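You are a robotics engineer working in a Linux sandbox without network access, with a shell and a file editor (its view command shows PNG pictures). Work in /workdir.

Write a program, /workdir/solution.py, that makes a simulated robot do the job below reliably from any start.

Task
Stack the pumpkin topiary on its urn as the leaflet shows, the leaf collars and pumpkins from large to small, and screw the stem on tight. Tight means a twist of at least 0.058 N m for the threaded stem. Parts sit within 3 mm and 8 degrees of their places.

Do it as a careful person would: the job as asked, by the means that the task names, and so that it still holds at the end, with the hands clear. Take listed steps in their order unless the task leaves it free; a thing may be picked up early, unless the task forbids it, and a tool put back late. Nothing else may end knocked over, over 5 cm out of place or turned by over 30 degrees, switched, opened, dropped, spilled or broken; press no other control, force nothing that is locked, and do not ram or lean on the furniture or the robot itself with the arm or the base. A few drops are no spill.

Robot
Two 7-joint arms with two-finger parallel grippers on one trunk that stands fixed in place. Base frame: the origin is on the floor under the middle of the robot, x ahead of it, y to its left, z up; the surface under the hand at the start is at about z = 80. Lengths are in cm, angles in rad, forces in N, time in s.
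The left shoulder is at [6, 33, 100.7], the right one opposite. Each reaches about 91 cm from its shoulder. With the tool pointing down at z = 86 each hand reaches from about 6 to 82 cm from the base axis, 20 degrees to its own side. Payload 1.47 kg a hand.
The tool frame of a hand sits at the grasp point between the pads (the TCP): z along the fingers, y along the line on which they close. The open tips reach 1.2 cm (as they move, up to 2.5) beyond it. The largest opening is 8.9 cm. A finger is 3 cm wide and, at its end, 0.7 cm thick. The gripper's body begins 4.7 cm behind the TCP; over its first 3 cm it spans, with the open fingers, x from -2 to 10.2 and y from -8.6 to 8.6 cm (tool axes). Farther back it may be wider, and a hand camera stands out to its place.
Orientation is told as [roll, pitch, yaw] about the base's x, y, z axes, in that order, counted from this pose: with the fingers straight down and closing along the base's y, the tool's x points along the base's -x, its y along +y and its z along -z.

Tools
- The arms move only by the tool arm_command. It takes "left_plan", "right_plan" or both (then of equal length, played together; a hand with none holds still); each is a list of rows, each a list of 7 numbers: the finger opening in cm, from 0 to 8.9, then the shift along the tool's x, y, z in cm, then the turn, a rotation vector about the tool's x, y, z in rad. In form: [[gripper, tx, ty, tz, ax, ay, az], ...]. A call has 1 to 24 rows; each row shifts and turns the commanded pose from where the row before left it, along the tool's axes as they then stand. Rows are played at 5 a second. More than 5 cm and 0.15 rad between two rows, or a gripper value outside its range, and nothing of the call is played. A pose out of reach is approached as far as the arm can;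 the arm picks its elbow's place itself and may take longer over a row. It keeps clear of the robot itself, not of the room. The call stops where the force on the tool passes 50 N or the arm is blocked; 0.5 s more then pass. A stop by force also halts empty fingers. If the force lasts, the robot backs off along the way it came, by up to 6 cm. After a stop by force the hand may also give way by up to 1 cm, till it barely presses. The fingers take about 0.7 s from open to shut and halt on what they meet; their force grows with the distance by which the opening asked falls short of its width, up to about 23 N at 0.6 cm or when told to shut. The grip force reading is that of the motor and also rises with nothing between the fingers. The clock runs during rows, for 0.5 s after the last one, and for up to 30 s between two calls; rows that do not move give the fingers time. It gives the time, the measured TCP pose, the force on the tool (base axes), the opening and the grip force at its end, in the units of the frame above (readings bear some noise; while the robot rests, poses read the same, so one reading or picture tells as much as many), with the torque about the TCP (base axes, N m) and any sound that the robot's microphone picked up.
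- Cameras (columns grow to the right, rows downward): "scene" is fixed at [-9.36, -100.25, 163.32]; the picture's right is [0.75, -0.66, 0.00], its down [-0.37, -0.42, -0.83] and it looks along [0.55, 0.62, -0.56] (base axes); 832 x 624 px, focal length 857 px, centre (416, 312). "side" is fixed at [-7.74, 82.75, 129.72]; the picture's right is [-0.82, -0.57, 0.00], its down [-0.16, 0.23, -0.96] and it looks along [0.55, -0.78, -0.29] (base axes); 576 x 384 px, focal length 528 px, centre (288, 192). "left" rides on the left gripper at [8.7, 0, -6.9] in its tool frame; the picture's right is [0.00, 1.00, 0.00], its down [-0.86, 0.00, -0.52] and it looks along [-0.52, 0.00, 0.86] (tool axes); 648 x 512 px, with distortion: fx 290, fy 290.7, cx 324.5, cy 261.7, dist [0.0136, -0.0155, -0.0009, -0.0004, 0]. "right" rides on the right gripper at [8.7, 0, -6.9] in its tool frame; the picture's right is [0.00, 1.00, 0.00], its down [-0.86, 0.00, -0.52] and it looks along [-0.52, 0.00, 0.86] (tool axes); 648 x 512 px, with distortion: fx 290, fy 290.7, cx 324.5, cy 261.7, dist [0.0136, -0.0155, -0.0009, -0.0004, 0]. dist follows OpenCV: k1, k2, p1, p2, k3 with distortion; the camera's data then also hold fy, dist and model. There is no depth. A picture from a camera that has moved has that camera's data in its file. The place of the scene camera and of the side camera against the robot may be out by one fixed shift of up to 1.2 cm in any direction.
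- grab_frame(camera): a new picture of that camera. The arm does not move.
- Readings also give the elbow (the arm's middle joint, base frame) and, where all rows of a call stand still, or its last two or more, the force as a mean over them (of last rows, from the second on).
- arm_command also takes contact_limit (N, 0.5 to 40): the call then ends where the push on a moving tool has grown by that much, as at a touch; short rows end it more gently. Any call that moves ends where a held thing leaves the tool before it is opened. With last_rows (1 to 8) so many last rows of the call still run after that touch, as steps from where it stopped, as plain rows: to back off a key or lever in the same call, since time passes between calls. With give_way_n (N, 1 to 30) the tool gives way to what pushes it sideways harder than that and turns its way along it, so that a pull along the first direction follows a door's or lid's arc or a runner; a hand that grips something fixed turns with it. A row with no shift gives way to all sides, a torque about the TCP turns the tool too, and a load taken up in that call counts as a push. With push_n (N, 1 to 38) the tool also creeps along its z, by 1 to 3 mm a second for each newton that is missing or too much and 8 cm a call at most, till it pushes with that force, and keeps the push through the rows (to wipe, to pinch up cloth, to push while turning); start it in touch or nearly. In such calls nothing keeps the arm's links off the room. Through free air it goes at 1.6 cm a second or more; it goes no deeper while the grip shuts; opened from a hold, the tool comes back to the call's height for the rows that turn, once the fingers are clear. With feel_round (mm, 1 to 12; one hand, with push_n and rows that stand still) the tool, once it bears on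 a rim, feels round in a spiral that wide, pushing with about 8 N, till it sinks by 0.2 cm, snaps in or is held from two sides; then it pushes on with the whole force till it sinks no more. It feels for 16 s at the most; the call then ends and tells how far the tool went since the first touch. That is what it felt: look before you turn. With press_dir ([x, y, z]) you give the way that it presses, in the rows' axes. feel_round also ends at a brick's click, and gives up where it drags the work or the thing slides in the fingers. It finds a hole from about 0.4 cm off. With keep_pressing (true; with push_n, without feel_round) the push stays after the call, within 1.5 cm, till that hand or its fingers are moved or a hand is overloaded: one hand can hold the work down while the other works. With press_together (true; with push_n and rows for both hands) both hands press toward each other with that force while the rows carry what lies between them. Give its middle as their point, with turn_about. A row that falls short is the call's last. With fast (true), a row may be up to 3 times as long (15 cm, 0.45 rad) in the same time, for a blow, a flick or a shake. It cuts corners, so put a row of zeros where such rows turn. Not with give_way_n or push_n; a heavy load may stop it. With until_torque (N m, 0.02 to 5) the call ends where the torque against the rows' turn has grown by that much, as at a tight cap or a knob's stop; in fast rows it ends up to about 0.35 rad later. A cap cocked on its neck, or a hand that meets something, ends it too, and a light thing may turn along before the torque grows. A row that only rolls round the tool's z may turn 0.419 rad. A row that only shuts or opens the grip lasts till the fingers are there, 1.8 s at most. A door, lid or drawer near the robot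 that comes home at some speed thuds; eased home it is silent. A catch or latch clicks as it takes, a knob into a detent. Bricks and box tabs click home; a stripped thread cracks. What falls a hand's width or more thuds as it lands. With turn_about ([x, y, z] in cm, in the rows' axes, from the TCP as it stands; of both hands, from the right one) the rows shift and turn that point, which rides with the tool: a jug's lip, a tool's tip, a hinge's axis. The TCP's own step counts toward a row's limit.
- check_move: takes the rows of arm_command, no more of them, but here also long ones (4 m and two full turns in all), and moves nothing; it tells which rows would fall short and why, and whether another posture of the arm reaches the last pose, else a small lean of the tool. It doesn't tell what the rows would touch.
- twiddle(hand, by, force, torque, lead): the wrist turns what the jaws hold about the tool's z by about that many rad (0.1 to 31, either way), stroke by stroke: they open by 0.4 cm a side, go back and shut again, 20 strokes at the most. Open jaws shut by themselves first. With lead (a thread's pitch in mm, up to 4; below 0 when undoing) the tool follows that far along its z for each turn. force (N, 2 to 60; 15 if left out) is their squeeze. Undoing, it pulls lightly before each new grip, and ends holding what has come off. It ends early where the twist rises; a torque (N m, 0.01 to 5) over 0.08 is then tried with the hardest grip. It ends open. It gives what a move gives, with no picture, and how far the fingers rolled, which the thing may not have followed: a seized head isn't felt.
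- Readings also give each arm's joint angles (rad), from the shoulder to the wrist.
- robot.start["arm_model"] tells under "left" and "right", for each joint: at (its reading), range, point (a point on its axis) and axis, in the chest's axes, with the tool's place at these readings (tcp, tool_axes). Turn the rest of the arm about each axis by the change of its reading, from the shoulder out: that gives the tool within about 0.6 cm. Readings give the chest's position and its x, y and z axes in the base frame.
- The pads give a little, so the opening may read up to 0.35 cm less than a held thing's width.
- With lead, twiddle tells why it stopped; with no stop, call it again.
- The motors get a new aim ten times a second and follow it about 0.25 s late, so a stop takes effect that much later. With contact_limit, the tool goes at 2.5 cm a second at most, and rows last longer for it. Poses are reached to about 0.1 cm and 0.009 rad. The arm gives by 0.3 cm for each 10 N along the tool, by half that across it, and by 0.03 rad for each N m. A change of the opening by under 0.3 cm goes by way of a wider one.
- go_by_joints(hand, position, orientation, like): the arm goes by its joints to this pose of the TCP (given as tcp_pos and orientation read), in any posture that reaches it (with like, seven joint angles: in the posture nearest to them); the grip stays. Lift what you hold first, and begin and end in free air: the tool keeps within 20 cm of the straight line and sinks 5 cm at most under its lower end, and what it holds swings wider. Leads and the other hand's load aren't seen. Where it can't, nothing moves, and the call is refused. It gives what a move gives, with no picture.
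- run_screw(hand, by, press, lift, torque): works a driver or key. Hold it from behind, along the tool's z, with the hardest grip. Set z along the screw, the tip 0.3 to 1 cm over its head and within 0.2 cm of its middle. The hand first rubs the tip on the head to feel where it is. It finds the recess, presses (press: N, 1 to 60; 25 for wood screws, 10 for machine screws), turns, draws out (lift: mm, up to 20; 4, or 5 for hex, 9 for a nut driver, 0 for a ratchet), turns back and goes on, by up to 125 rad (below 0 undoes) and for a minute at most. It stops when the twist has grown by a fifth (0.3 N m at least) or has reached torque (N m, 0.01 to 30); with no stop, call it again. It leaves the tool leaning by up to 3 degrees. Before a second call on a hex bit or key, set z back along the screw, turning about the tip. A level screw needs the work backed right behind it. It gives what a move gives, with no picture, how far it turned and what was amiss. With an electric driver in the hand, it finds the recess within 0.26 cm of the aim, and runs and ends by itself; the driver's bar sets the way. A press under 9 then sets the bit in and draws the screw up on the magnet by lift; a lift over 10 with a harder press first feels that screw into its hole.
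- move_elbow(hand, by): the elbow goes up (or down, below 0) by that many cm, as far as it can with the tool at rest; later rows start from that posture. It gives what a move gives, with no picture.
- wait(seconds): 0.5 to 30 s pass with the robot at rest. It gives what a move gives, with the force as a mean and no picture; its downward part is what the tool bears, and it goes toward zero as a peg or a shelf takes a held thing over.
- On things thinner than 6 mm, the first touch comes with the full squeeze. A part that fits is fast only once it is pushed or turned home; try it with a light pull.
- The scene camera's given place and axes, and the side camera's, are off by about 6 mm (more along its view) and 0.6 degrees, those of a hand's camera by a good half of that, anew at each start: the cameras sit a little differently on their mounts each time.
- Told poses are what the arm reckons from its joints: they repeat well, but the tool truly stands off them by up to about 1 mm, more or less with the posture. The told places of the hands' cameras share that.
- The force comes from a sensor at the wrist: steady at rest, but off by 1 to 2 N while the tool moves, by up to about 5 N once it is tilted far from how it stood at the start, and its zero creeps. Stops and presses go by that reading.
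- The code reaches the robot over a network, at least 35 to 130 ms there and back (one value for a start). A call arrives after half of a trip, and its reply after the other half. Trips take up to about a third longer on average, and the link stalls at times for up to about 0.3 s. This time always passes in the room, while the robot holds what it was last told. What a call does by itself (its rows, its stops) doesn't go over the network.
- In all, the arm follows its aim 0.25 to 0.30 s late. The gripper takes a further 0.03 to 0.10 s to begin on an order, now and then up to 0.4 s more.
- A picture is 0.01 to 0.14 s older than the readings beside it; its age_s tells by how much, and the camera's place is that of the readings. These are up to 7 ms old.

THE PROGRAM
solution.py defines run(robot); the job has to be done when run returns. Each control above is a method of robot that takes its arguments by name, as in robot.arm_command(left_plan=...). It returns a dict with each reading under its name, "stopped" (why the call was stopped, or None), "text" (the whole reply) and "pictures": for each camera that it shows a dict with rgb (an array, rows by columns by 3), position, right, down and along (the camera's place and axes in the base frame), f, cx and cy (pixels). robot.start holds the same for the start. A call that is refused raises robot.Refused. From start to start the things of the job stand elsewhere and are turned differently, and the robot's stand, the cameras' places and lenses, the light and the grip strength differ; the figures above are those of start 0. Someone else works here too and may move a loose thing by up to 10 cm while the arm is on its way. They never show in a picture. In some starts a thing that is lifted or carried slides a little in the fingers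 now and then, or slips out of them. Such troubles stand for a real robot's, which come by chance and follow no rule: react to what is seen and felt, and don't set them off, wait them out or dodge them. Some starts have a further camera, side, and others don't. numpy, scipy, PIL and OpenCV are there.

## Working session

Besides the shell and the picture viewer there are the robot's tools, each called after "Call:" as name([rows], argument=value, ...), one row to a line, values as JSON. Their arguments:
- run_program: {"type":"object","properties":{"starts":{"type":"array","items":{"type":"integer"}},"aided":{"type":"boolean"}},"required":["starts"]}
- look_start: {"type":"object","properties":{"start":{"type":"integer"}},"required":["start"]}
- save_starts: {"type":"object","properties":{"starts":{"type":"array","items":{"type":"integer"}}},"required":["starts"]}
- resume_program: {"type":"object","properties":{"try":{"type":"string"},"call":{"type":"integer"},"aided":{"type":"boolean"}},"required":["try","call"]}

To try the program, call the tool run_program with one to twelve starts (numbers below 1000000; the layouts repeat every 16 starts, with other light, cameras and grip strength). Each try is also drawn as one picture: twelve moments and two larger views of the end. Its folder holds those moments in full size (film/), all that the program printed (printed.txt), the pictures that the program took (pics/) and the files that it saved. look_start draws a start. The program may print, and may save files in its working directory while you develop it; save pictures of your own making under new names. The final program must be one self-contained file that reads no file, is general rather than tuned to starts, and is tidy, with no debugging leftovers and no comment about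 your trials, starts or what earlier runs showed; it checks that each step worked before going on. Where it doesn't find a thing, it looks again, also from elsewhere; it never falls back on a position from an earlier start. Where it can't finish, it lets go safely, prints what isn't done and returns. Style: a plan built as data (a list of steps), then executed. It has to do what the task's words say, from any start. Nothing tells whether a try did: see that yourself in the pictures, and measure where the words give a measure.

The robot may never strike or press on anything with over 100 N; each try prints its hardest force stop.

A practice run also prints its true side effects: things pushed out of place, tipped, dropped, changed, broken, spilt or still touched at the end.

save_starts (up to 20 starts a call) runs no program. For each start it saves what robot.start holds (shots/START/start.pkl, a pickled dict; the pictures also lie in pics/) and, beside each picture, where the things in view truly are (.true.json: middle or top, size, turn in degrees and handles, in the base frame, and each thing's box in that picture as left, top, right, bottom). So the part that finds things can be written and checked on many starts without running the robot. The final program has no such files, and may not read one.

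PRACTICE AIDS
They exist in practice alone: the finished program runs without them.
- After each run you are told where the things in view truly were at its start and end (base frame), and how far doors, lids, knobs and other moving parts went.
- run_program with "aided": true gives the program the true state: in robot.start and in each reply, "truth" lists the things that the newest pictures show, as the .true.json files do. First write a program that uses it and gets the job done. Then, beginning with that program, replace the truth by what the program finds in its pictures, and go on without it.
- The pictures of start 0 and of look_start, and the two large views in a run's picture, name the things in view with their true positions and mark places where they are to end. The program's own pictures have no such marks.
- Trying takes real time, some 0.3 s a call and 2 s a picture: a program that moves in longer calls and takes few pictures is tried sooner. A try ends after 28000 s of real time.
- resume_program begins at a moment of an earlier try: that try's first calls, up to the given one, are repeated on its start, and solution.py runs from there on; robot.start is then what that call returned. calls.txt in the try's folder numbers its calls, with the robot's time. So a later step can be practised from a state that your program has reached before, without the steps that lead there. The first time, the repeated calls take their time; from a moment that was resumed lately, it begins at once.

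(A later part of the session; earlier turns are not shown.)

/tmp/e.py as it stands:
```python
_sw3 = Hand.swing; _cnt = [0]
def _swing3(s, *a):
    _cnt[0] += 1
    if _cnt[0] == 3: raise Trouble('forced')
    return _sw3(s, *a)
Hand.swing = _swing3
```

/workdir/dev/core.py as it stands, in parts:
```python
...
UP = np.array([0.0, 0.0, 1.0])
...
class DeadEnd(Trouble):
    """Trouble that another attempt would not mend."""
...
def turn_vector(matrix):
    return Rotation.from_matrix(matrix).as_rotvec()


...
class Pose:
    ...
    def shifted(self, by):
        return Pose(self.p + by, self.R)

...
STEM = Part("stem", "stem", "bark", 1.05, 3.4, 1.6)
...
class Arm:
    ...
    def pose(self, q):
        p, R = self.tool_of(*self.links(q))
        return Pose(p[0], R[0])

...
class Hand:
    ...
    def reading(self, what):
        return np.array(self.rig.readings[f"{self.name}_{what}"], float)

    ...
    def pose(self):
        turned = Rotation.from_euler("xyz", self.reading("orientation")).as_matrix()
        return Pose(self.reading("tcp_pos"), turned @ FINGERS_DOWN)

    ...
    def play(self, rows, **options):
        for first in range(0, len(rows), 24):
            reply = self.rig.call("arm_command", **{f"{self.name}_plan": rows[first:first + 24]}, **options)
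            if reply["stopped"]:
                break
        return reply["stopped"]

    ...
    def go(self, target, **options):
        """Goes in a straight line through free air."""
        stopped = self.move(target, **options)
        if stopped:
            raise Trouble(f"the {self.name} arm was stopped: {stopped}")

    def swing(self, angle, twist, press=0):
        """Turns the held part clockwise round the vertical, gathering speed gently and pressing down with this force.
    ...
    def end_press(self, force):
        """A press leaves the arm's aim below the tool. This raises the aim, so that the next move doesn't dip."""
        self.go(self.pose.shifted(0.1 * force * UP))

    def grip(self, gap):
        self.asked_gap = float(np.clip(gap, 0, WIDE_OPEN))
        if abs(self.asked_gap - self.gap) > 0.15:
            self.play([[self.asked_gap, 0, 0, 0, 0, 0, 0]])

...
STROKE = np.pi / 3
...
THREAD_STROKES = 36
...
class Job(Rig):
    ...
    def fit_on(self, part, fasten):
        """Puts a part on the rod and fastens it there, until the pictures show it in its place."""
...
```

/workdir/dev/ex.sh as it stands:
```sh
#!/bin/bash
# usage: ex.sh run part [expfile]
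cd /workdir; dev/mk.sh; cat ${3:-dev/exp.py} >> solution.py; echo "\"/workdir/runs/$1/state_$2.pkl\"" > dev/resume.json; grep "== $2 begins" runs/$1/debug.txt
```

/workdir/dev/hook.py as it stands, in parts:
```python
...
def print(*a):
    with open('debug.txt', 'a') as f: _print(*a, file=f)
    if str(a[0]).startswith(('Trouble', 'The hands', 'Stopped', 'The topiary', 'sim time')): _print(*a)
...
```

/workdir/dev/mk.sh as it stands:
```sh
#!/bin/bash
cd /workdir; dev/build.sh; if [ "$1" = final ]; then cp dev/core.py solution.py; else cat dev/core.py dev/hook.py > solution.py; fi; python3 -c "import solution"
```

```bash
cd /workdir && cat dev/src/40_hand.py; cat dev/hook.py
```

```text
# ---------------------------------------------------------------- moving

CRUISE_Z = 110.0
CARRY_ZS = (91.0, 97.0, 103.0)


@dataclass
class Route:
    """Tool poses to pass in straight moves, and the posture to begin them in."""
    hand: "Hand"
    cost: float
    posture: np.ndarray
    poses: list


def cheapest(options):
    return min((option for option in options if option), key=lambda option: option.cost, default=None)


def rows_along(poses, gaps):
    """The rows that lead from the first pose through the others, with these finger gaps."""
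    steps = [a.inverse() @ b for a, b in zip(poses, poses[1:])]
    return [[float(gap), *step.p.tolist(), *turn_vector(step.R).tolist()] for gap, step in zip(gaps, steps)]


class Hand:
    """One arm with its gripper: its readings, its moves and what it holds."""

    def __init__(self, rig, name):
        self.rig, self.name, self.side = rig, name, 1 if name == "left" else -1
        start = rig.robot.start
        chest = Pose(np.array(start["chest position"]), frame_of(start["chest axes"]))
        self.arm = Arm(start["arm_model"][name], chest)
        self.asked_gap = WIDE_OPEN
        self.part, self.held = None, None
        self.mount, self.board_tone = None, None

    def reading(self, what):
        return np.array(self.rig.readings[f"{self.name}_{what}"], float)

    @property
    def pose(self):
        turned = Rotation.from_euler("xyz", self.reading("orientation")).as_matrix()
        return Pose(self.reading("tcp_pos"), turned @ FINGERS_DOWN)

    @property
    def q(self):
        return self.reading("joint angles")

    @property
    def gap(self):
        return float(self.reading("finger_gap"))

    @property
    def other(self):
        return self.rig.hands[HANDS[1 - HANDS.index(self.name)]]

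    @property
    def holds(self):
        return self.part is not None and abs(self.gap - self.part.grip_width) < 0.5

    def check_grip(self):
        if not self.holds:
            raise Trouble(f"the {self.part.name} is not in the fingers")

    def carried(self):
        load = [balls_of(self.part, self.held)] if self.part else []
        return np.vstack([*gripper_balls(self.gap), *load])

    def look(self):
        picture = self.rig.robot.grab_frame(camera=self.name)["pictures"][self.name]
        return View(picture, self.mount or MOUNT, self.board_tone, self.gap)

    def clearance(self, q, carried=None, ignore=(), partner=True):
        """The least free distance at each posture, counting the other arm as it stands."""
        middles, radii = self.arm.balls(q, self.carried() if carried is None else carried)
        gap = self.rig.space.gaps(middles, radii, ignore).min(1)
        if partner:
            theirs, their_radii = self.other.arm.balls(self.other.q, self.other.carried())
            big, their_big = radii > 1.25, their_radii > 1.25
            apart = norm(middles[:, big, None] - theirs[0, their_big]) - radii[big, None] - their_radii[their_big]
            gap = np.minimum(gap, apart.min((1, 2)) - 1.5)
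        return gap

    def way_is_free(self, a, b, margin):
        count = int(np.abs(b - a).max() / 0.025) + 2
        return self.clearance(np.linspace(a, b, count)).min() >= margin

    def find_way(self, goal):
        """Postures that lead to the goal through free air. A part is carried as low as can be, so that it
        can't fall far; all other ways but short ones go over the top."""
        start = self.q
        ends = self.clearance(np.array([start, goal])).min()
        short = norm(self.arm.pose(goal).p - self.pose.p) < 15 and np.abs(goal - start).max() < 1
        for margin in (min(3.0, ends - 0.3), min(1.0, ends - 0.3)):
            if short and self.way_is_free(start, goal, margin):
                return [goal]
            for height in CARRY_ZS if self.part else ():
                up, over = (self.levelled(q, height, margin) for q in (start, goal))
                way = self.way_through(up, self.level_vias((up + over) / 2, height), over, 2.5)
                if way:
                    return [*way, goal]
            up, over = (self.levelled(q, max(CRUISE_Z, self.arm.pose(q).p[2]), margin) for q in (start, goal))
            for spread in (0.25, 0.5, 0.8):
                way = self.way_through(up, (up + over) / 2 + self.rig.random.normal(0, spread, (60, 7)), over, margin)
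                if way:
                    return [*way, goal]
        return None

    def way_through(self, a, vias, b, margin):
        """The free way between two postures: straight, or else through the nearest of the vias that serves."""
        if self.way_is_free(a, b, margin):
            return [a, b]
        vias = vias[(self.clearance(vias) > margin) & (self.arm.slack(vias) > 0.1)]
        for via in sorted(vias, key=lambda v: norm(v - a) + norm(v - b))[:20]:
            if self.way_is_free(a, via, margin) and self.way_is_free(via, b, margin):
                return [a, via, b]
        return None

    def level_vias(self, q, height):
        """Postures like this one, with the tool at this height round about and well over the table."""
        pose = self.arm.pose(q)
        places = pose.p * (1, 1, 0) + lattice(16, 4, [height])
        places = places[places[:, 0] > NEAR_X]
        vias, miss, _ = self.arm.solve(np.tile(q, (len(places), 1)), places, pose.R, 6)
        return np.vstack([q, vias[miss < 0.01]])

    def levelled(self, q, height, margin):
        """The posture with the tool drawn back, and up or down to this height, as far as the way is free."""
        pose, best = self.arm.pose(q), q
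        rise = height - pose.p[2]
        back = unit((self.arm.points[0] - pose.p if rise > 0 else pose.R[:, 0]) * [1, 1, 0])
        margin = margin if rise > 0 else max(margin, 1.5)
        for drift in (0.3, 0.0, 0.8):
            now = q
            for by in np.linspace(0, rise, math.ceil(abs(rise) / 3) + 1)[1:]:
                step, miss, _ = self.arm.solve(now[None], pose.p + by * UP + abs(by) * drift * back, pose.R, 4)
                if miss[0] > 0.02 or self.arm.slack(step[0]) < 0.03 or not self.way_is_free(q, step[0], margin):
                    break
                now = step[0]
            if abs(self.arm.pose(now).p[2] - height) < abs(self.arm.pose(best).p[2] - height) - 0.1:
                best = now
        return best

    def travel(self, goal):
        """Goes by the joints to a posture."""
        way = self.find_way(goal)
        if way is None:
            raise Trouble(f"no free way for the {self.name} arm")
        for target in way:
            start = self.q
            legs = math.ceil(np.abs(target - start).max() - 0.015)
            for q in np.linspace(start, target, legs + 1)[1:]:
                pose = self.arm.pose(q)
                angles = Rotation.from_matrix(pose.R @ FINGERS_DOWN).as_euler("xyz")
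                reply = self.rig.call("go_by_joints", hand=self.name, position=pose.p.tolist(), like=q.tolist(),
                                      orientation=angles.tolist())
                if reply["stopped"]:
                    raise Trouble(f"the {self.name} arm was stopped: {reply['stopped']}")

    def play(self, rows, **options):
        for first in range(0, len(rows), 24):
            reply = self.rig.call("arm_command", **{f"{self.name}_plan": rows[first:first + 24]}, **options)
            if reply["stopped"]:
                break
        return reply["stopped"]

    def move(self, target, shift=3.5, **options):
        """Goes in a straight line. Gives the reason if it was stopped."""
        count = self.pose.steps_to(target, shift, 0.14)
        poses = [self.pose.towards(target, i / count) for i in range(count + 1)]
        return self.play(rows_along(poses, [self.asked_gap] * count), **options)

    def go(self, target, **options):
        """Goes in a straight line through free air."""
        stopped = self.move(target, **options)
        if stopped:
            raise Trouble(f"the {self.name} arm was stopped: {stopped}")

    def swing(self, angle, twist, press=0):
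        """Turns the held part clockwise round the vertical, gathering speed gently and pressing down with this force.
        It stops once the twist has grown by this much, and tells whether it did."""
        down = self.pose.R.T @ -UP
        steps = np.minimum(0.035 * np.arange(1, 20), 0.11)
        steps = steps[:np.searchsorted(np.cumsum(steps), angle) + 1]
        steps, options = steps * angle / steps.sum(), {}
        if press:
            steps, options = [0, 0, *steps], {"push_n": press, "press_dir": down.tolist()}
        rows = [[self.asked_gap, 0, 0, 0, *(step * down).tolist()] for step in steps]
        stopped = self.play(rows, turn_about=self.held.p.tolist(), until_torque=twist, **options)
        if stopped and "torque" not in stopped:
            raise Trouble(f"the {self.name} arm was stopped: {stopped}")
        return bool(stopped)

    def end_press(self, force):
        """A press leaves the arm's aim below the tool. This raises the aim, so that the next move doesn't dip."""
        self.go(self.pose.shifted(0.1 * force * UP))

    def grip(self, gap):
        self.asked_gap = float(np.clip(gap, 0, WIDE_OPEN))
        if abs(self.asked_gap - self.gap) > 0.15:
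            self.play([[self.asked_gap, 0, 0, 0, 0, 0, 0]])

    def follow(self, q, legs, gap, ignore=()):
        """Tries straight moves in thought. Each leg is (positions, axes), one per posture.
        Gives the last postures and the least clearance, joint slack and ease on the way."""
        p, R = self.arm.tool_of(*self.arm.links(q))
        carried = gripper_balls(gap)[1]
        clear, slack, ease = self.clearance(q, carried, ignore), self.arm.slack(q), np.ones(len(q))
        for to_p, to_R in legs:
            spin = turn_vector(R.transpose(0, 2, 1) @ to_R)
            count = max(1, math.ceil(max(norm(to_p - p).max() / 2.5, norm(spin).max() / 0.15)))
            for share in np.arange(1, count + 1) / count:
                q, miss, easy = self.arm.solve(q, p + share * (to_p - p), R @ turn(share * spin), 2)
                clear = np.minimum(clear, self.clearance(q, carried, ignore))
                slack = np.minimum(slack, self.arm.slack(q))
                ease = np.minimum(ease, np.where(miss < 0.004, easy, 0))
            p, R = to_p, to_R
        return q, clear, slack, ease

    def best_way(self, ways, gap, costs=0.0, ignore=(), least=0.5):
        """Of several ways, each a list of tool poses, gives the best one as a Route, or None."""
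        if not ways:
            return None
        p = np.array([[pose.p for pose in way] for way in ways])
        R = np.array([[pose.R for pose in way] for way in ways])
        q, index = self.arm.postures(p[:, 0], R[:, 0])
        near, miss, _ = self.arm.solve(np.tile(self.q, (len(ways), 1)), p[:, 0], R[:, 0], 14)
        q, index = np.vstack([q, near[miss < 2e-3]]), np.concatenate([index, np.flatnonzero(miss < 2e-3)])
        if len(q) == 0:
            return None
        legs = [(p[index, k], R[index, k]) for k in range(1, p.shape[1])]
        _, clear, slack, ease = self.follow(q, legs or [(p[index, 0], R[index, 0])], gap, ignore)
        cost = (np.zeros(len(ways)) + costs)[index]
        cost += 2 / np.clip(clear, 0.2, 4) + 0.15 / np.clip(slack, 0.05, 0.5) + 0.06 / np.clip(ease, 0.01, 0.2)
        cost += 0.06 * np.abs(q - self.q).sum(1) + 0.2 * np.abs(q[:, 2]) + 1.5 * np.maximum(np.abs(q[:, 1]) - 1.3, 0)
        cost[(clear < least) | (slack < 0.1) | (ease < 0.06)] = np.inf
        best = int(np.argmin(cost))
        return Route(self, float(cost[best]), q[best], ways[index[best]]) if np.isfinite(cost[best]) else None

    def enter(self, route):
        """Goes to the beginning of a route."""
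        if route is None:
            raise Trouble(f"the {self.name} arm can't get there")
        self.travel(route.posture)

    def park(self):
        places = [[Pose(np.array([x, self.side * y, z]), tool_axes(self.side * yaw, 0))]
                  for x, y, z in ((30, 44, 114), (26, 52, 116)) for yaw in (-0.9, -0.45, 0.45, 0.9)]
        if min(norm(way[0].p - self.pose.p) for way in places) > 3:
            self.enter(self.best_way(places, self.gap))


class Rig:
    """The robot with its newest readings."""

    def __init__(self, robot):
        self.robot, self.readings = robot, robot.start
        self.space, self.random = Space(), np.random.default_rng(0)
        self.hands = {name: Hand(self, name) for name in HANDS}

    def call(self, control, **arguments):
        try:
            self.readings = getattr(self.robot, control)(**arguments)
        except self.robot.Refused as refusal:
            raise Trouble(f"{control} was refused: {refusal}") from refusal
        return self.readings




# ======== development hooks (not in the final program)
import pickle as _pk, time as _tm, sys as _sys
np.set_printoptions(precision=2, suppress=True, linewidth=200)
_SHORT = {URN: 'urn', LARGE_COLLAR: 'cL', LARGE_PUMPKIN: 'pL', MIDDLE_COLLAR: 'cM', MIDDLE_PUMPKIN: 'pM', SMALL_COLLAR: 'cS', SMALL_PUMPKIN: 'pS', STEM: 'stem'}
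_T, _LOG, _STACK, _N = {}, [], [], [0]
_print = print
def print(*a):
    with open('debug.txt', 'a') as f: _print(*a, file=f)
    if str(a[0]).startswith(('Trouble', 'The hands', 'Stopped', 'The topiary', 'sim time')): _print(*a)
def _tname(t):
    if t['name'] == 'leaf collar': return {8.4: 'cL', 6.8: 'cM', 5.7: 'cS'}[t['size'][0]]
    return {'large topiary pumpkin': 'pL', 'middle-sized topiary pumpkin': 'pM', 'small topiary pumpkin': 'pS', 'threaded stem': 'stem', 'topiary urn': 'urn'}.get(t['name'])
class _Spy:
    def __init__(s, r): s.r = r; s.start = r.start; s.Refused = r.Refused; s.t = 0; s.see(r.start)
    def see(s, d):
        for t in d.get('truth') or []:
            if _tname(t):
                n = _tname(t); _T[n] = t
    def __getattr__(s, k):
        def f(**a):
            _N[0] += 1; d = getattr(s.r, k)(**a); s.see(d); s.t = d.get('time', s.t)
            if k != 'grab_frame' and ((d.get('stopped') and not (_T and 'turn_about' in a)) or 'feel_round' in a or 'heard' in d['text']):
                h = a.get('hand') or ('left' if 'left_plan' in a else 'right')
                ex = [l for l in d['text'].split('\n') if l and not l.startswith(('left_', 'right_', 'time', 'chest', 'stopped', 'left joints', 'right joints'))]
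                print(f'    #{_N[0]} {_STACK[-1] if _STACK else ""} {k} {"FEEL" if "feel_round" in a else ""} stop={str(d["stopped"]).replace("the force on the tool changed by as much as", "LIMIT")[:60]} z={d[h+"_tcp_pos"][2]:.2f} F={np.array(d[h+"_force"])} Tz={d[h+"_wrist_torque"][2]} gap={d[h+"_finger_gap"]}', str(ex)[:260])
            return d
        return f
_look = Hand.look
def _look2(s):
    v = _look(s); p = dict(v.picture)
    _LOG.append(dict(tag='/'.join(_STACK), n=_N[0], cam=s.name, pic=p, T=dict(_T), gap=s.gap, mount=s.mount and (s.mount.p, s.mount.R), tone=s.board_tone,
                     part=s.part and _SHORT[s.part], held=s.part and (s.held.p.copy(), s.held.R), poses={_SHORT[k]: (x.p, x.R) for k, x in s.rig.space.poses.items()}))
    if s.part and _T:
        t = _T[_SHORT[s.part]]; d = np.array(t['centre']) - (v.tool @ s.held).p
        print(f'    #{_N[0]} HELD {_SHORT[s.part]} true-thought {d} in tool {v.tool.R.T @ d} tilt {t["tilt"]} gap {s.gap}; urn true-thought {np.array(_T["urn"]["centre"][:2]) - s.rig.space.poses[URN].p[:2]}')
    return v
Hand.look = _look2
def _wrap(name):
    f = getattr(Job, name)
    def g(s, *a, **k):
        _STACK.append(name + ''.join(' ' + _SHORT[x] for x in a if isinstance(x, Part)))
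        try: return f(s, *a, **k)
        finally: _STACK.pop()
    setattr(Job, name, g)
for _n in [n for n, f in vars(Job).items() if callable(f) and not n.startswith('_') and n not in ('has_room', 'set_pose', 'take_over', 'likely_places', 'neighbours')]: _wrap(_n)
PLAN = [(t, *[getattr(Job, x.__name__) if callable(x) else x for x in a]) for t, *a in PLAN]
_take = Job.take
def _take2(s, part, grasp):
    _take(s, part, grasp)
    if _T: grasp.take.hand.look()
Job.take = _take2
_swing = Hand.swing
def _swing2(s, angle, twist, press=0):
    r = _swing(s, angle, twist, press); _N.append(0)
    if _T and (r or press or len(_N) > 35 or len(_N) == 2):
        F, Tq = s.reading('force'), s.reading('wrist_torque')
        s.rig.robot.grab_frame(camera='scene'); u, t = _T['urn'], _T['stem']
        print(f"    #{_N[0]} swing {len(_N) - 1} {np.degrees(angle):.0f} {twist} {r} {str(s.rig.readings['stopped'])[8:17]} z {s.pose.p[2]:.2f} gap {s.gap} urn {u['centre'][:2]} y{u['yaw']:.0f} stem z {t['centre'][2]} rel {(u['yaw'] - t['yaw']) % 360:.0f} strokes {s.rig.strokes} F {F} T {Tq}")
    return r
Hand.swing = _swing2
_find_way = Hand.find_way
def _find_way2(s, goal):
    t0 = _tm.process_time(); w = _find_way(s, goal)
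    if s.part and w: print(f'    #{_N[0]} carry', s.pose.p, *[s.arm.pose(q).p for q in w], 'top %.0f' % max(s.arm.pose(q).p[2] for q in np.linspace(w[0], w[max(0, len(w) - 2)], 12)), 'dq %.1f' % np.abs(goal - s.q).max(), f'{_tm.process_time() - t0:.1f}s')
    return w
Hand.find_way = _find_way2
_measure = measure
def measure(views, part, place):
    pose, fit = _measure(views, part, place); t = _T.get(_SHORT[part])
    print(f'  #{_N[0]} measured {_SHORT[part]} {pose.p} tilt {np.degrees(angle_between(pose.axis, UP)):.0f} fit {fit:.2f}', f'| err {pose.p - t["centre"]} tilt {t["tilt"]}' if t else '')
    return pose, fit
def _show(name):
    f = globals()[name]
    def g(*a):
        t0 = _tm.process_time(); r = f(*a)
        print(f'  {name}', r and f'{r.take.hand.name} lean {r.lean} cost {r.take.cost:.1f}+{r.put.cost:.1f} to {r.put.poses[2].p}' if isinstance(r, Grasp) or not r else '', f'{_tm.process_time() - t0:.1f}s'); return r
    globals()[name] = g
_show('threading_grasp'); _show('moving_grasp'); _show('turning_grasp')
_shows_at = shows_at
def shows_at(views, part, pose):
    r = _shows_at(views, part, pose); sh = lattice(3, 0.25, [0]); sc = search(views, pose, sh, outlines_of(part), 2.5); t = _T.get(_SHORT[part])
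    print(f'    #{_N[0]} shows {_STACK[-1].split()[0]} {_SHORT[part]} {r} {sc[norm(sh) < .4].max():.2f}/{sc[norm(sh) > 1].max():.2f}', f'true off {norm((pose.p - t["centre"])[:2 if part is URN else 3]):.1f}' if t else ''); return r
_fit_on = Job.fit_on
def _fit_on2(s, part, fasten):
    _pk.dump(dict(n=_N[0], cal={k: ((h.mount.p, h.mount.R), h.board_tone) for k, h in s.hands.items()}, room=(s.space.floor, s.space.bare, s.space.distance), stacked=len(s.stacked),
                  poses={_SHORT[k]: (x.p, x.R) for k, x in s.space.poses.items()}, start={k: s.robot.start[k] for k in ('arm_model', 'chest position', 'chest axes')}), open(f'state_{_SHORT[part]}.pkl', 'wb'))
    print(f'== {_SHORT[part]} begins after call {_N[0]}')
    return _fit_on(s, part, fasten)
PLAN = [(t, *[_fit_on2 if x is _fit_on else x for x in a]) for t, *a in PLAN]
def _resume(spy):
    import json; d = _pk.load(open(json.load(open('/workdir/dev/resume.json')), 'rb'))
    spy.start = dict(spy.start, **d['start']); job = Job(spy); inv = {v: k for k, v in _SHORT.items()}; _N[0] = d['n']
    for k, h in job.hands.items(): h.mount, h.board_tone, h.asked_gap = Pose(*d['cal'][k][0]), d['cal'][k][1], h.gap
    k = GRID_SHAPE[0] - len(d['room'][1]); job.space.floor, job.space.bare, job.space.distance = [np.concatenate([np.repeat(m[:1], k * f, 0), m]) for m, f in zip(d['room'], (4, 1, 1))]; job.stacked = list(STACK[:d['stacked']])
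    job.space.poses = {inv[k]: Pose(*v) for k, v in d['poses'].items()}
    for _, step, *a in PLAN[2 + d['stacked']:]: step(job, *a)
_run = run
def run(robot):
    spy = _Spy(robot)
    try: (_resume if spy.start['time'] > 1 else _run)(spy)
    finally:
        print('sim time', spy.t, 'calls', _N[0], 'pics', len(_LOG), 'cpu %.0f' % _tm.process_time())
        for e in _LOG: e['pic']['rgb'] = cv2.imencode('.png', e['pic']['rgb'])[1]
        _pk.dump(_LOG, open('log.pkl', 'wb'))
```

```bash
cd /workdir && grep -n "swing" runs/056_start220/debug.txt | head -60; cat dev/exp_head.py; cat dev/exp_gyr.py
```

```text
100:    #447 swing 1 60 0.1 False  z 106.29 gap 1.59 urn [67.5, 1.9] y78 stem z 104.5 rel 236 strokes 0 F [-0.8 -2.4 -1.4] T [ 0.11 -0.02  0.06]
101:    #468 swing 6 60 0.1 True in row 11 z 106.13 gap 1.57 urn [67.5, 1.9] y78 stem z 104.4 rel 174 strokes 5 F [ 0.2 -1.2 -0.8] T [0.21 0.03 0.08]
102:    #473 swing 7 60 0.14 False  z 106.08 gap 1.59 urn [67.6, 2.0] y78 stem z 104.4 rel 235 strokes 6 F [-2.8 -2.7  8.3] T [ 0.24 -0.15  0.1 ]
103:    #519 swing 18 60 0.1 True in row 11 z 105.91 gap 1.57 urn [67.6, 2.0] y77 stem z 104.2 rel 175 strokes 17 F [ 0.3 -0.7 -1.1] T [ 0.16 -0.03  0.04]
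104:    #524 swing 19 60 0.14 False  z 105.97 gap 1.57 urn [67.6, 2.0] y77 stem z 104.2 rel 235 strokes 18 F [-2.7 -1.4  8.7] T [ 0.24 -0.03  0.09]
105:    #590 swing 35 60 0.1 False  z 105.74 gap 1.57 urn [67.6, 2.0] y77 stem z 103.9 rel 118 strokes 34 F [ 0.2 -0.2 -1.2] T [ 0.26 -0.03  0.08]
106:    #595 swing 36 60 0.1 True in row 11 z 105.72 gap 1.57 urn [67.6, 2.0] y77 stem z 103.9 rel 163 strokes 35 F [-0.7 -0.7 -1. ] T [ 0.15 -0.1   0.04]
107:    #600 swing 37 60 0.14 True in row 7  z 105.64 gap 1.59 urn [67.6, 2.0] y77 stem z 103.9 rel 181 strokes 36 F [-0.4 -1.1 -0.7] T [0.26 0.17 0.02]

def _resume(spy):
    import json; d = _pk.load(open(json.load(open('/workdir/dev/resume.json')), 'rb'))
    spy.start = dict(spy.start, **d['start']); job = Job(spy); inv = {v: k for k, v in _SHORT.items()}; _N[0] = d['n']
    for k, h in job.hands.items(): h.mount, h.board_tone, h.asked_gap = Pose(*d['cal'][k][0]), d['cal'][k][1], h.gap
    k = GRID_SHAPE[0] - len(d['room'][1]); job.space.floor, job.space.bare, job.space.distance = [np.concatenate([np.repeat(m[:1], k * f, 0), m]) for m, f in zip(d['room'], (4, 1, 1))]; job.stacked = list(STACK[:d['stacked']])
    job.space.poses = {inv[k]: Pose(*v) for k, v in d['poses'].items()}
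    experiment(job, spy)
def experiment(job, spy):
    global STEADYING_PRESS
    L = _pk.load(open(LOGF, 'rb'))
    e = [e for e in L if e['part'] == 'stem'][1]
    hand = job.hands[e['cam']]; hand.part, hand.held = STEM, Pose(*e['held']); hand.asked_gap = 2.8
    def truth():
        spy.grab_frame(camera='scene'); u, t = _T['urn'], _T['stem']
        return np.array(t['centre']), u['yaw'], t['yaw']
    start = hand.pose; c0, u0, s0 = truth(); rng = np.random.default_rng(1); rel0 = (u0 - s0) % 360
    job.let_go = lambda h, b: h.grip(2.8)
    out = []
    def swing(s, angle, twist, press=0):
        z0 = s.pose.p[2]; g = s.gap; r = _swing(s, angle, twist, press); row = str(job.readings['stopped'])[15:17]; c, u, st = truth()
        out.append(f'{twist}{"*" + row.strip() if r else "-"} {(u - st - rel0) % 360:.0f} g{g} z{z0 - start.p[2]:.1f}/{s.pose.p[2] - start.p[2]:.1f} |'); return r
    Hand.swing = swing
    for k in range(TRIALS):
        STEADYING_PRESS = PRESSES[k % len(PRESSES)]
        c, u, s = truth(); here = start.shifted((c - c0) * (1, 1, 0)); hand.go(here)
        job.strokes, job.tight = 35, False; out.clear()
        try: job.screw_on(hand, depth=0)
        except Trouble as t: out.append(str(t))
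        c2, u2, s2 = truth()
        print(f'press {STEADYING_PRESS:2} urn turn {(u2 - u + 180) % 360 - 180:.0f} shift {norm(c2 - c):.1f}:', *out)
        here = start.shifted((c2 - c0) * (1, 1, 0)); mid = (here @ hand.held).p; Rz = turn([0, 0, -STROKE]); swung = Pose(mid + Rz @ (here.p - mid), Rz @ here.R)
        for _ in range(6):
            c, u, s = truth()
            if (u - s - rel0 + 180) % 360 - 180 < 35: break
            hand.go(swung); hand.grip(0); down = hand.pose.R.T @ -UP
            hand.play([[0] * 7] * 2 + [[0, 0, 0, 0, *(-STROKE / 10 * down).tolist()]] * 10, turn_about=hand.held.p.tolist(), push_n=15, press_dir=down.tolist()); hand.grip(2.8); hand.end_press(15)
        hand.go(here); hand.grip(0); hand.grip(2.8)
```

```bash
cd /workdir && ls runs/055_start220 && cat runs/055_start220/printed.txt && wc -l runs/055_start220/calls.txt && tail -260 runs/055_start220/calls.txt | cut -c1-220 | grep -n -i "torque" | head -90
```

```text
calls.txt
film
film.png
pics
printed.txt
solution.py
Trouble with the stem: the stem jams before it is home
Trouble with the stem: the stem jams before it is home
Trouble with the stem: the stem jams before it is home
Trouble with the stem: the stem jams before it is home
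The topiary is stacked and its stem is tight.
694 runs/055_start220/calls.txt
```

```bash
cd /workdir && sed -n '380,470p' runs/055_start220/calls.txt | cut -c1-260
```

```text
380 642.1 s arm_command
381 644.5 s arm_command
382 645.7 s arm_command
383 648.0 s go_by_joints
384 650.0 s go_by_joints
385 650.1 s grab_frame
386 652.1 s arm_command
387 653.5 s arm_command
388 655.6 s arm_command
389 662.8 s arm_command
390 664.1 s arm_command
391 665.9 s arm_command
392 667.2 s arm_command
393 668.2 s arm_command
394 669.9 s arm_command
395 670.7 s go_by_joints
396 672.3 s go_by_joints
397 673.8 s go_by_joints
398 674.8 s go_by_joints
399 674.9 s grab_frame
400 680.3 s arm_command
401 680.3 s grab_frame
402 685.8 s arm_command
403 685.9 s grab_frame
404 688.5 s go_by_joints
405 689.9 s go_by_joints
406 691.2 s go_by_joints
407 691.3 s grab_frame
408 695.3 s arm_command
409 695.4 s grab_frame
410 699.4 s arm_command
411 699.5 s grab_frame
412 702.4 s arm_command
413 704.1 s go_by_joints
414 705.7 s go_by_joints
415 707.0 s go_by_joints
416 707.0 s grab_frame
417 709.6 s arm_command
418 711.2 s arm_command
419 712.4 s arm_command
420 714.5 s arm_command
421 715.7 s arm_command
422 716.8 s go_by_joints
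423 718.4 s go_by_joints
424 719.9 s go_by_joints
425 721.5 s go_by_joints
426 723.1 s go_by_joints
427 724.5 s go_by_joints
428 724.6 s grab_frame
429 725.8 s arm_command
430 727.2 s arm_command
431 729.2 s arm_command
432 730.0 s arm_command
433 733.1 s arm_command
434 734.1 s arm_command
435 736.4 s arm_command
436 737.6 s arm_command
437 741.3 s arm_command
438 742.3 s arm_command
439 744.6 s arm_command
440 745.6 s arm_command
441 749.0 s arm_command
442 750.0 s arm_command
443 752.4 s arm_command
444 753.4 s arm_command
445 757.6 s arm_command
446 758.6 s arm_command
447 760.5 s arm_command
448 761.5 s arm_command
449 765.5 s arm_command
450 766.9 s arm_command
451 767.7 s arm_command
452 770.0 s arm_command
453 771.0 s arm_command
454 775.0 s arm_command
455 776.0 s arm_command
456 778.1 s arm_command
457 779.1 s arm_command
458 783.1 s arm_command
459 784.1 s arm_command
460 786.4 s arm_command
461 787.4 s arm_command
462 791.0 s arm_command
463 792.0 s arm_command
464 794.3 s arm_command
465 795.3 s arm_command
466 798.9 s arm_command
467 799.8 s arm_command
468 802.2 s arm_command
469 803.4 s arm_command
470 806.7 s arm_command
```

```bash
cd /workdir && cat > dev/exp_f.py <<'EOF'
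def experiment(job, spy):
    def fasten(job, hand):
        start = hand.pose
        for k in range(34):
            hand.go(start.shifted(-min(k / THREAD_STROKES, 1) * 0.6 * UP))
            hand.grip(0)
            down = hand.pose.R.T @ -UP
            mode = k % 3; press = 8 if (k // 3) % 3 == 2 else 0
            up = np.minimum(0.035 * np.arange(1, 20), 0.11); up = up[:np.searchsorted(np.cumsum(up), STROKE) + 1]
            steps = [up, np.array([1, 2, 3, 3, 3, 3, 3, 3, 3, 3, 2, 1.]), np.array([1, 2, 3, 4, 4, 4, 4, 4, 4, 4, 4, 4, 4, 4, 3, 2, 1.])][mode]
            steps = steps * STROKE / steps.sum(); opt = {}
            if press: steps, opt = [0, 0, *steps], {"push_n": press, "press_dir": down.tolist()}
            R0, t0, T0, q0 = hand.pose.R, spy.t, hand.reading('wrist_torque')[2], hand.q
            st = hand.play([[0, 0, 0, 0, *(s * down).tolist()] for s in steps], turn_about=hand.held.p.tolist(), until_torque=0.07, **opt)
            ang = -np.degrees(turn_vector(hand.pose.R @ R0.T)[2])
            print(f'k {k} mode {mode} press {press} rows {len(steps)} t {spy.t - t0:.1f} ang {ang:.0f} {str(st)[8:18] if st else "-"} T0 {T0} T1 {hand.reading("wrist_torque")[2]} F {hand.reading("force")} dq {np.abs(hand.q - q0).max():.2f}')
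            if st and ang < 57:
                hand.swing(np.radians(60 - ang), 0.3)
            hand.grip(2.8)
            if press and not st: hand.end_press(press)
        raise DeadEnd('done')
    job.fit_on(STEM, fasten)
EOF
cat dev/exp_head.py dev/exp_f.py > /tmp/e.py; dev/ex.sh 056_start220 stem /tmp/e.py
```

```text
== stem begins after call 415
```

Call:
resume_program(try="056_start220", call=415, aided=true)

```text
start 220: the program crashed; ended at 1049 s after 195 calls; force stops 0; side effects: none; picture: runs/057_start220/film.png
truly, at the start (base frame, cm): topiary urn middle [67.5, 1.9, 91.5], turned 79.0 degrees; leaf collar middle [71.2, -40.2, 81.3], turned -81.0 degrees; large topiary pumpkin middle [54.3, 27.8, 83.1], turned -178.0 degrees; leaf collar middle [49.1, -20.6, 81.1], turned -9.0 degrees; middle-sized topiary pumpkin middle [49.8, -2.1, 81.9], turned -38.0 degrees; leaf collar middle [51.6, -39.9, 81.4], turned -55.0 degrees; small topiary pumpkin middle [60.2, 14.3, 82.5], turned -157.0 degrees; threaded stem middle [58.1, -7.1, 81.7], turned 145.0 degrees; mini pumpkin middle [56.7, 43.0, 83.6], turned 118.0 degrees; topiary pumpkin board middle [61.1, 22.6, 80.4], turned -96.0 degrees; mini pumpkin middle [63.0, 44.5, 83.6], turned -5.0 degrees; wooden crate middle [60.0, 51.0, 85.5], turned 0.0 degrees; tall foam gourd middle [62.0, 51.7, 87.5], turned -76.0 degrees; topiary collar board middle [62.6, -26.8, 80.4], turned -89.0 degrees
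truly, at the end (base frame, cm): topiary urn middle [67.6, 2.0, 91.5], turned 77.0 degrees; leaf collar middle [67.7, 2.0, 86.8], turned 17.0 degrees; large topiary pumpkin middle [67.7, 2.0, 89.8], turned 135.0 degrees; leaf collar middle [67.6, 2.0, 92.8], turned -86.0 degrees; middle-sized topiary pumpkin middle [67.7, 2.0, 95.5], turned -39.0 degrees; leaf collar middle [67.6, 2.0, 98.2], turned -70.0 degrees; small topiary pumpkin middle [67.6, 2.0, 100.6], turned -159.0 degrees; threaded stem middle [67.6, 2.0, 103.9], turned 18.0 degrees; topiary leaflet middle [88.3, 2.1, 93.3], turned -91.0 degrees; topiary pumpkin board middle [61.1, 22.6, 80.4], turned -96.0 degrees; topiary collar board middle [62.8, -25.9, 80.4], turned -86.0 degrees; lantern door middle [101.1, 11.8, 92.6], turned to 0.0 degrees (shut 0.0, open 120.0); middle bench drawer middle [45.7, -4.0, 66.9], slid to 0.0 (shut 0.0, open 36.0); lantern middle [108.6, 12.3, 97.8], turned 0.0 degrees
truly, parts that move: lantern door turns from 0 (shut) to 120 (open) degrees: 0 at the start, 0 to 0 on the way, 0 at the end; middle bench drawer slides from 0 (shut) to 360 (open) mm: 0 at the start, 0 to 0 on the way, 0 at the end; left bench drawer slides from 0 (shut) to 360 (open) mm: 0 at the start, 0 to 0 on the way, 0 at the end; right bench drawer slides from 0 (shut) to 360 (open) mm: 0 at the start, 0 to 0 on the way, 0 at the end
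sim time 1049.0 calls 610 pics 6 cpu 7
Traceback (most recent call last):
  File "solution.py", line 1930, in run
    try: (_resume if spy.start['time'] > 1 else _run)(spy)
         ~~~~~~~~~~~~~~~~~~~~~~~~~~~~~~~~~~~~~~~~~~~~^^^^^
  File "solution.py", line 1942, in _resume
    experiment(job, spy)
    ~~~~~~~~~~^^^^^^^^^^
  File "solution.py", line 1964, in experiment
    job.fit_on(STEM, fasten)
    ~~~~~~~~~~^^^^^^^^^^^^^^
  File "solution.py", line 1872, in g
    try: return f(s, *a, **k)
                ~^^^^^^^^^^^^
  File "solution.py", line 1776, in fit_on
    fasten(self, hand)
    ~~~~~~^^^^^^^^^^^^
  File "solution.py", line 1963, in fasten
    raise DeadEnd('done')
<run_path>.DeadEnd: done
```

```bash
cd /workdir && grep "^k " runs/057_start220/debug.txt
```

```text
k 0 mode 0 press 0 rows 11 t 2.8 ang 28 in row 7 ( T0 0.04 T1 0.03 F [-1.9 -1.2 -1. ] dq 0.46
k 1 mode 1 press 0 rows 12 t 5.0 ang 59 in row 12  T0 0.04 T1 0.07 F [-0.3 -0.5 -0.4] dq 1.03
k 2 mode 2 press 0 rows 17 t 1.5 ang 8 in row 5 ( T0 0.0 T1 0.01 F [ 0.7 -1.  -0.3] dq 0.19
k 3 mode 0 press 0 rows 11 t 2.2 ang 24 in row 7 ( T0 0.02 T1 0.05 F [-0.7 -0.7 -0.6] dq 0.42
k 4 mode 1 press 0 rows 12 t 2.3 ang 24 in row 7 ( T0 0.0 T1 0.03 F [ 0.2 -0.4 -0.4] dq 0.41
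k 5 mode 2 press 0 rows 17 t 3.7 ang 34 in row 11  T0 0.0 T1 0.07 F [-1.4 -1.7 -0.6] dq 0.51
k 6 mode 0 press 8 rows 13 t 4.3 ang 52 in row 13  T0 0.02 T1 0.08 F [-1.4 -0.5  0.1] dq 0.90
k 7 mode 1 press 8 rows 14 t 2.6 ang 23 in row 8 ( T0 0.0 T1 0.05 F [ 0.2 -1.5 -0.2] dq 0.43
k 8 mode 2 press 8 rows 19 t 3.7 ang 29 in row 12  T0 0.0 T1 0.07 F [ 0.1 -0.1  0.3] dq 0.51
k 9 mode 0 press 0 rows 11 t 3.1 ang 45 in row 9 ( T0 0.01 T1 0.05 F [-0.2 -1.2 -0.8] dq 0.76
k 10 mode 1 press 0 rows 12 t 1.4 ang 11 in row 4 ( T0 0.0 T1 0.03 F [-1.2 -1.9 -0.4] dq 0.22
k 11 mode 2 press 0 rows 17 t 2.3 ang 21 in row 7 ( T0 -0.01 T1 0.03 F [ 0.4 -0.7 -0.5] dq 0.39
k 12 mode 0 press 0 rows 11 t 3.3 ang 56 in row 11  T0 0.03 T1 0.06 F [-0.4 -0.6 -0.5] dq 1.04
k 13 mode 1 press 0 rows 12 t 3.1 ang 40 in row 9 ( T0 0.0 T1 0.06 F [-1.4 -0.5 -0.1] dq 0.66
k 14 mode 2 press 0 rows 17 t 4.2 ang 40 in row 13  T0 0.0 T1 0.05 F [ 0.3 -2.1 -0.6] dq 0.67
k 15 mode 0 press 8 rows 13 t 3.7 ang 43 in row 12  T0 0.01 T1 0.01 F [ 1.5 -1.6 -0.7] dq 0.73
k 16 mode 1 press 8 rows 14 t 3.7 ang 42 in row 12  T0 0.04 T1 0.03 F [-1.6 -1.6  0.2] dq 0.71
k 17 mode 2 press 8 rows 19 t 5.1 ang 50 in row 17  T0 0.04 T1 0.06 F [-0.6 -0.7 -0.5] dq 0.87
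k 18 mode 0 press 0 rows 11 t 4.3 ang 53 in row 11  T0 0.03 T1 0.05 F [-1.3 -0.5 -0.8] dq 0.97
k 19 mode 1 press 0 rows 12 t 2.3 ang 39 in row 9 ( T0 0.0 T1 0.02 F [ 1.2 -1.7 -0.7] dq 0.65
k 20 mode 2 press 0 rows 17 t 5.2 ang 60 - T0 0.02 T1 0.06 F [ 0.4 -0.3 -1. ] dq 1.14
k 21 mode 0 press 0 rows 11 t 4.4 ang 60 - T0 0.0 T1 0.02 F [-1.4 -0.9 -1.1] dq 1.14
k 22 mode 1 press 0 rows 12 t 1.3 ang 8 in row 4 ( T0 -0.01 T1 0.03 F [ 1.1 -1.6 -0.4] dq 0.15
k 23 mode 2 press 0 rows 17 t 4.1 ang 34 in row 11  T0 0.01 T1 0.04 F [-0.9 -1.6 -1.1] dq 0.54
k 24 mode 0 press 8 rows 13 t 2.1 ang 10 in row 6 ( T0 0.02 T1 0.02 F [ 0.1 -0.8  0.3] dq 0.24
k 25 mode 1 press 8 rows 14 t 2.3 ang 12 in row 7 ( T0 0.03 T1 0.07 F [-0.9 -0.7  0.4] dq 0.29
k 26 mode 2 press 8 rows 19 t 6.4 ang 55 in row 17  T0 0.01 T1 0.07 F [ 1.2 -0.7  0.1] dq 1.02
k 27 mode 0 press 0 rows 11 t 4.4 ang 60 - T0 0.02 T1 0.09 F [-0.5  0.1 -1.1] dq 1.16
k 28 mode 1 press 0 rows 12 t 3.3 ang 46 in row 10  T0 -0.02 T1 0.05 F [ 0.1 -0.4 -1.1] dq 0.82
k 29 mode 2 press 0 rows 17 t 4.0 ang 33 in row 10  T0 0.0 T1 0.06 F [-0.1 -0.4 -0.8] dq 0.54
k 30 mode 0 press 0 rows 11 t 2.6 ang 44 in row 9 ( T0 -0.01 T1 0.06 F [-1.1 -1.3 -1.3] dq 0.78
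k 31 mode 1 press 0 rows 12 t 3.8 ang 58 in row 12  T0 0.01 T1 0.07 F [-1.2 -0.3 -1.2] dq 1.09
k 32 mode 2 press 0 rows 17 t 3.7 ang 39 in row 12  T0 0.03 T1 0.03 F [-0.5 -1.5 -1.2] dq 0.65
k 33 mode 0 press 8 rows 13 t 4.0 ang 60 - T0 -0.01 T1 0.06 F [-2.9 -1.8  8.3] dq 1.15
```

```bash
cd /workdir; grep -h "^press" runs/05[0-4]*/debug.txt | cut -c1-230; grep -h "^LOGF\|^TRIALS\|^PRESSES" runs/053*/solution.py; tail -3 runs/053*/solution.py | cut -c1-200
```

```text
press  5 off 0.00 gap 1.59 False  dz 0.08 urn turn -4 shift 0.2 rel 181
press 10 off 0.00 gap 1.65 False  dz 0.25 urn turn 0 shift 0.0 rel 182
press 15 off 0.00 gap 2.05 False  dz 0.19 urn turn 0 shift 0.0 rel 182
press  5 off 0.12 gap 2.0 False  dz 0.35 urn turn 0 shift 0.0 rel 182
press 10 off 0.12 gap 1.65 False  dz 0.12 urn turn 0 shift 0.0 rel 184
press 15 off 0.12 gap 1.89 False  dz 0.33 urn turn -2 shift 0.1 rel 184
press  5 off 0.00 gap 2.0 False  dz 0.51 urn turn 1 shift 0.0 rel 186
press 10 off 0.00 gap 2.0 False  dz 0.24 urn turn -4 shift 0.3 rel 189
press 15 off 0.00 gap 2.05 False  dz 0.22 urn turn 0 shift 0.0 rel 210
press  5 off 0.12 gap 2.0 False  dz 0.60 urn turn -19 shift 1.2 rel 211
press 10 off 0.12 gap 1.59 False  dz 0.36 urn turn -16 shift 1.0 rel 211
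press 15 off 0.12 gap 1.59 True in row 7  dz 0.50 urn turn 0 shift 0.0 rel 211
press  5 off 0.00 gap 1.59 False  dz 0.08 urn turn -19 shift 0.5 rel 211
press 10 off 0.00 gap 1.59 True in row 6  dz 0.02 urn turn -3 shift 0.3 rel 211
press 15 off 0.00 gap 1.59 False  dz -0.22 urn turn 0 shift 0.0 rel 211
press  5 off 0.12 gap 1.97 False  dz 0.67 urn turn -14 shift 0.9 rel 211
press 10 off 0.12 gap 1.59 False  dz -0.02 urn turn -26 shift 1.1 rel 211
press 15 off 0.12 gap 1.92 False  dz 0.16 urn turn 0 shift 0.1 rel 210
press  5 off 0.00 gap 1.92 True in row 5  dz 0.84 urn turn -1 shift 0.0 rel 210
press 10 off 0.00 gap 1.59 True in row 5  dz 0.35 urn turn -3 shift 0.2 rel 210
press 15 off 0.00 gap 1.57 False  dz -0.03 urn turn -1 shift 0.0 rel 209
press  5 off 0.12 gap 1.81 False  dz 0.44 urn turn 1 shift 0.0 rel 210
press 10 off 0.12 gap 1.67 False  dz 0.40 urn turn 0 shift 0.0 rel 210
press 15 off 0.12 gap 1.97 False  dz 0.19 urn turn 0 shift 0.0 rel 210
press  5 off 0.00 gap 1.92 False  dz 0.41 urn turn -1 shift 0.1 rel 209
press 10 off 0.00 gap 2.05 True in row 5  dz 0.14 urn turn 2 shift 0.1 rel 212
press 15 off 0.00 gap 1.57 False  dz 0.24 urn turn -1 shift 0.1 rel 212
press  5 off 0.12 gap 1.92 False  dz 0.63 urn turn -20 shift 1.3 rel 212
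press 10 off 0.12 gap 1.59 False  dz 0.16 urn turn -22 shift 1.0 rel 213
press 15 off 0.12 gap 1.81 False  dz 0.23 urn turn 0 shift 0.0 rel 212
press  5 off 0.00 gap 1.92 False  dz 0.63 urn turn -17 shift 1.1 rel 212
press 10 off 0.00 gap 1.57 True in row 5  dz 0.31 urn turn 0 shift 0.0 rel 212
press 15 off 0.00 gap 1.57 True in row 5  dz -0.05 urn turn 0 shift 0.0 rel 212
press  5 off 0.12 gap 1.57 True in row 5  dz -0.03 urn turn -2 shift 0.1 rel 212
press 10 off 0.12 gap 1.59 False  dz -0.24 urn turn 0 shift 0.0 rel 212
press 15 off 0.12 gap 1.67 True in row 5  dz 0.47 urn turn 0 shift 0.0 rel 212
press 15 urn turn -4 shift 0.3: 0.1- 59 g1.57 dz-0.1 | 0.1- 68 g1.97 dz0.1 | 0.1- 89 g1.97 dz0.1 | 0.1- 88 g1.97 dz0.1 | 0.1*5 92 g1.97 dz0.3 | 0.14*5 92 g1.59 dz0.0 |
press 10 urn turn -62 shift 3.1: 0.1- 61 g2.05 dz0.1 | 0.1- 74 g1.92 dz0.1 | 0.1- 75 g1.97 dz0.2 | 0.1- 92 g1.59 dz0.1 | the right arm was stopped: stopped in row 10 (right hand): the held thing left the tool; the commanded pose i
press  5 urn turn -3 shift 0.2: 0.1*8 91 g1.59 dz-0.0 | 0.14*5 91 g1.57 dz-0.0 |
press 15 urn turn 1 shift 2.8: the stem is not in the fingers
press 10 urn turn -1 shift 3.9: the stem is not in the fingers
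press  5 urn turn 0 shift 0.1: 0.1*4 86 g1.57 dz-0.0 | 0.14*5 87 g1.57 dz-0.0 |
press 15 urn turn 0 shift 1.0: 0.1- 66 g1.97 dz-0.0 | the right arm was stopped: stopped in row 13 (right hand): the held thing left the tool; the commanded pose is now the measured one
press 10 urn turn -6 shift 0.3: 0.1- 72 g1.57 dz-0.0 | 0.1*8 76 g1.97 dz0.3 | 0.14*7 77 g1.59 dz0.0 |
press  5 urn turn -93 shift 2.6: 0.1- 55 g2.05 dz0.3 | 0.1- 65 g1.89 dz0.3 | 0.1- 80 g1.84 dz0.1 | 0.1*11 80 g1.92 dz0.2 | 0.14- 80 g1.59 dz-0.0 | the stem is not in the fingers
press 15 urn turn 0 shift 0.1: the stem is not in the fingers
press 10 urn turn 1 shift 3.8: the stem is not in the fingers
press  5 urn turn 0 shift 2.7: the stem is not in the fingers
press 15 urn turn -1 shift 3.6: the stem is not in the fingers
press 10 urn turn 0 shift 3.5: the stem is not in the fingers
press  5 urn turn 0 shift 0.1: the stem is not in the fingers
press 15 urn turn 0 shift 3.6: the stem is not in the fingers
press 10 urn turn 0 shift 3.5: the stem is not in the fingers
press  5 urn turn 0 shift 3.7: the stem is not in the fingers
press 12 urn turn -2 shift 0.1: 0.1- 59 g1.57 z0.0/-0.0 | 0.1*13 78 g1.57 z0.0/-0.2 | 0.14- 79 g1.59 z-0.1/-0.2 | 0.1*13 81 g1.59 z-0.1/-0.2 |
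press  8 urn turn -15 shift 0.4: 0.1- 46 g1.57 z0.1/0.0 | 0.1*12 75 g1.57 z0.2/0.0 | 0.14*7 77 g1.59 z0.1/-0.0 |
press  5 urn turn -4 shift 0.3: 0.1- 35 g1.57 z0.1/0.1 | 0.1*13 78 g1.57 z-0.2/-0.2 | 0.14*13 80 g1.59 z-0.1/-0.2 |
press 12 urn turn -2 shift 0.2: 0.1*5 75 g1.59 z0.1/0.0 | 0.14- 78 g1.59 z0.0/-0.2 | 0.1*5 77 g1.57 z0.0/0.0 |
press  8 urn turn -1 shift 0.1: 0.1- 31 g1.57 z0.1/0.0 | 0.1*12 76 g1.57 z0.1/-0.0 | 0.14- 78 g1.59 z0.1/-0.0 | 0.1*9 79 g1.59 z0.1/-0.0 |
press  5 urn turn -2 shift 0.2: 0.1- 70 g1.57 z0.1/0.0 | 0.1*5 71 g1.57 z0.1/0.1 | 0.14- 78 g1.57 z0.1/0.0 | 0.1*6 78 g1.59 z0.0/0.0 |
press 12 urn turn 0 shift 0.0: 0.1- 70 g1.57 z0.1/0.0 | 0.1*5 72 g1.57 z-0.1/-0.1 | 0.14*6 76 g1.57 z-0.1/-0.2 |
press  8 urn turn -3 shift 0.1: 0.1*13 72 g1.57 z0.0/-0.0 | 0.14*5 76 g1.57 z0.0/-0.0 |
press  5 urn turn -3 shift 0.2: 0.1*13 71 g1.57 z-0.0/-0.1 | 0.14*6 75 g1.57 z-0.1/-0.1 |
press 12 urn turn 0 shift 0.0: 0.1- 69 g1.57 z-0.0/-0.1 | 0.1*5 73 g1.57 z-0.0/-0.1 | 0.14- 76 g1.57 z-0.1/-0.3 | 0.1*7 77 g1.57 z0.0/-0.1 |
press  8 urn turn -3 shift 0.3: 0.1- 72 g1.57 z-0.0/-0.1 | 0.1*5 74 g1.59 z-0.1/-0.1 | 0.14*5 75 g1.59 z-0.1/-0.1 |
press  5 urn turn -1 shift 0.0: 0.1- 71 g1.57 z0.0/0.0 | 0.1*5 74 g1.57 z0.1/0.1 | 0.14*5 77 g1.57 z0.1/0.1 |
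press 12 urn turn 0 shift 0.0: 0.1- 70 g1.57 z0.0/-0.1 | 0.1*5 74 g1.57 z-0.1/-0.0 | 0.14- 76 g1.57 z-0.0/-0.2 | 0.1*5 77 g1.57 z0.0/-0.0 |
press  8 urn turn 1 shift 0.1: 0.1*13 70 g1.57 z0.1/0.0 | 0.14*5 74 g1.57 z0.1/0.1 |
press  5 urn turn -3 shift 0.2: 0.1- 70 g1.57 z0.1/0.0 | 0.1*5 72 g1.59 z-0.1/-0.1 | 0.14*6 76 g1.57 z-0.1/-0.0 |
press 12 urn turn -4 shift 0.2: 0.1- 71 g1.57 z0.1/-0.1 | 0.1*5 74 g1.57 z0.0/0.0 | 0.14*5 76 g1.57 z0.0/-0.0 |
press  8 urn turn 0 shift 0.0: 0.1- 69 g1.57 z0.1/-0.0 | 0.1*5 71 g1.57 z-0.1/-0.1 | 0.14*5 76 g1.57 z-0.1/-0.1 |
press  5 urn turn -2 shift 0.2: 0.1- 70 g1.57 z-0.0/-0.1 | 0.1*4 70 g1.57 z-0.1/-0.1 | 0.14*5 76 g1.57 z-0.0/-0.0 |
LOGF='/workdir/runs/049_start211/log.pkl'; TRIALS=18; PRESSES=(12,8,5)
            hand.play([[0] * 7] * 2 + [[0, 0, 0, 0, *(-STROKE / 10 * down).tolist()]] * 10, turn_about=hand.held.p.tolist(), push_n=15, press_dir=down.tolist()); hand.grip(2.8); hand.end_press(15)
        hand.go(here); hand.grip(0); hand.grip(2.8)
LOGF='/workdir/runs/049_start211/log.pkl'; TRIALS=18; PRESSES=(12,8,5)
```

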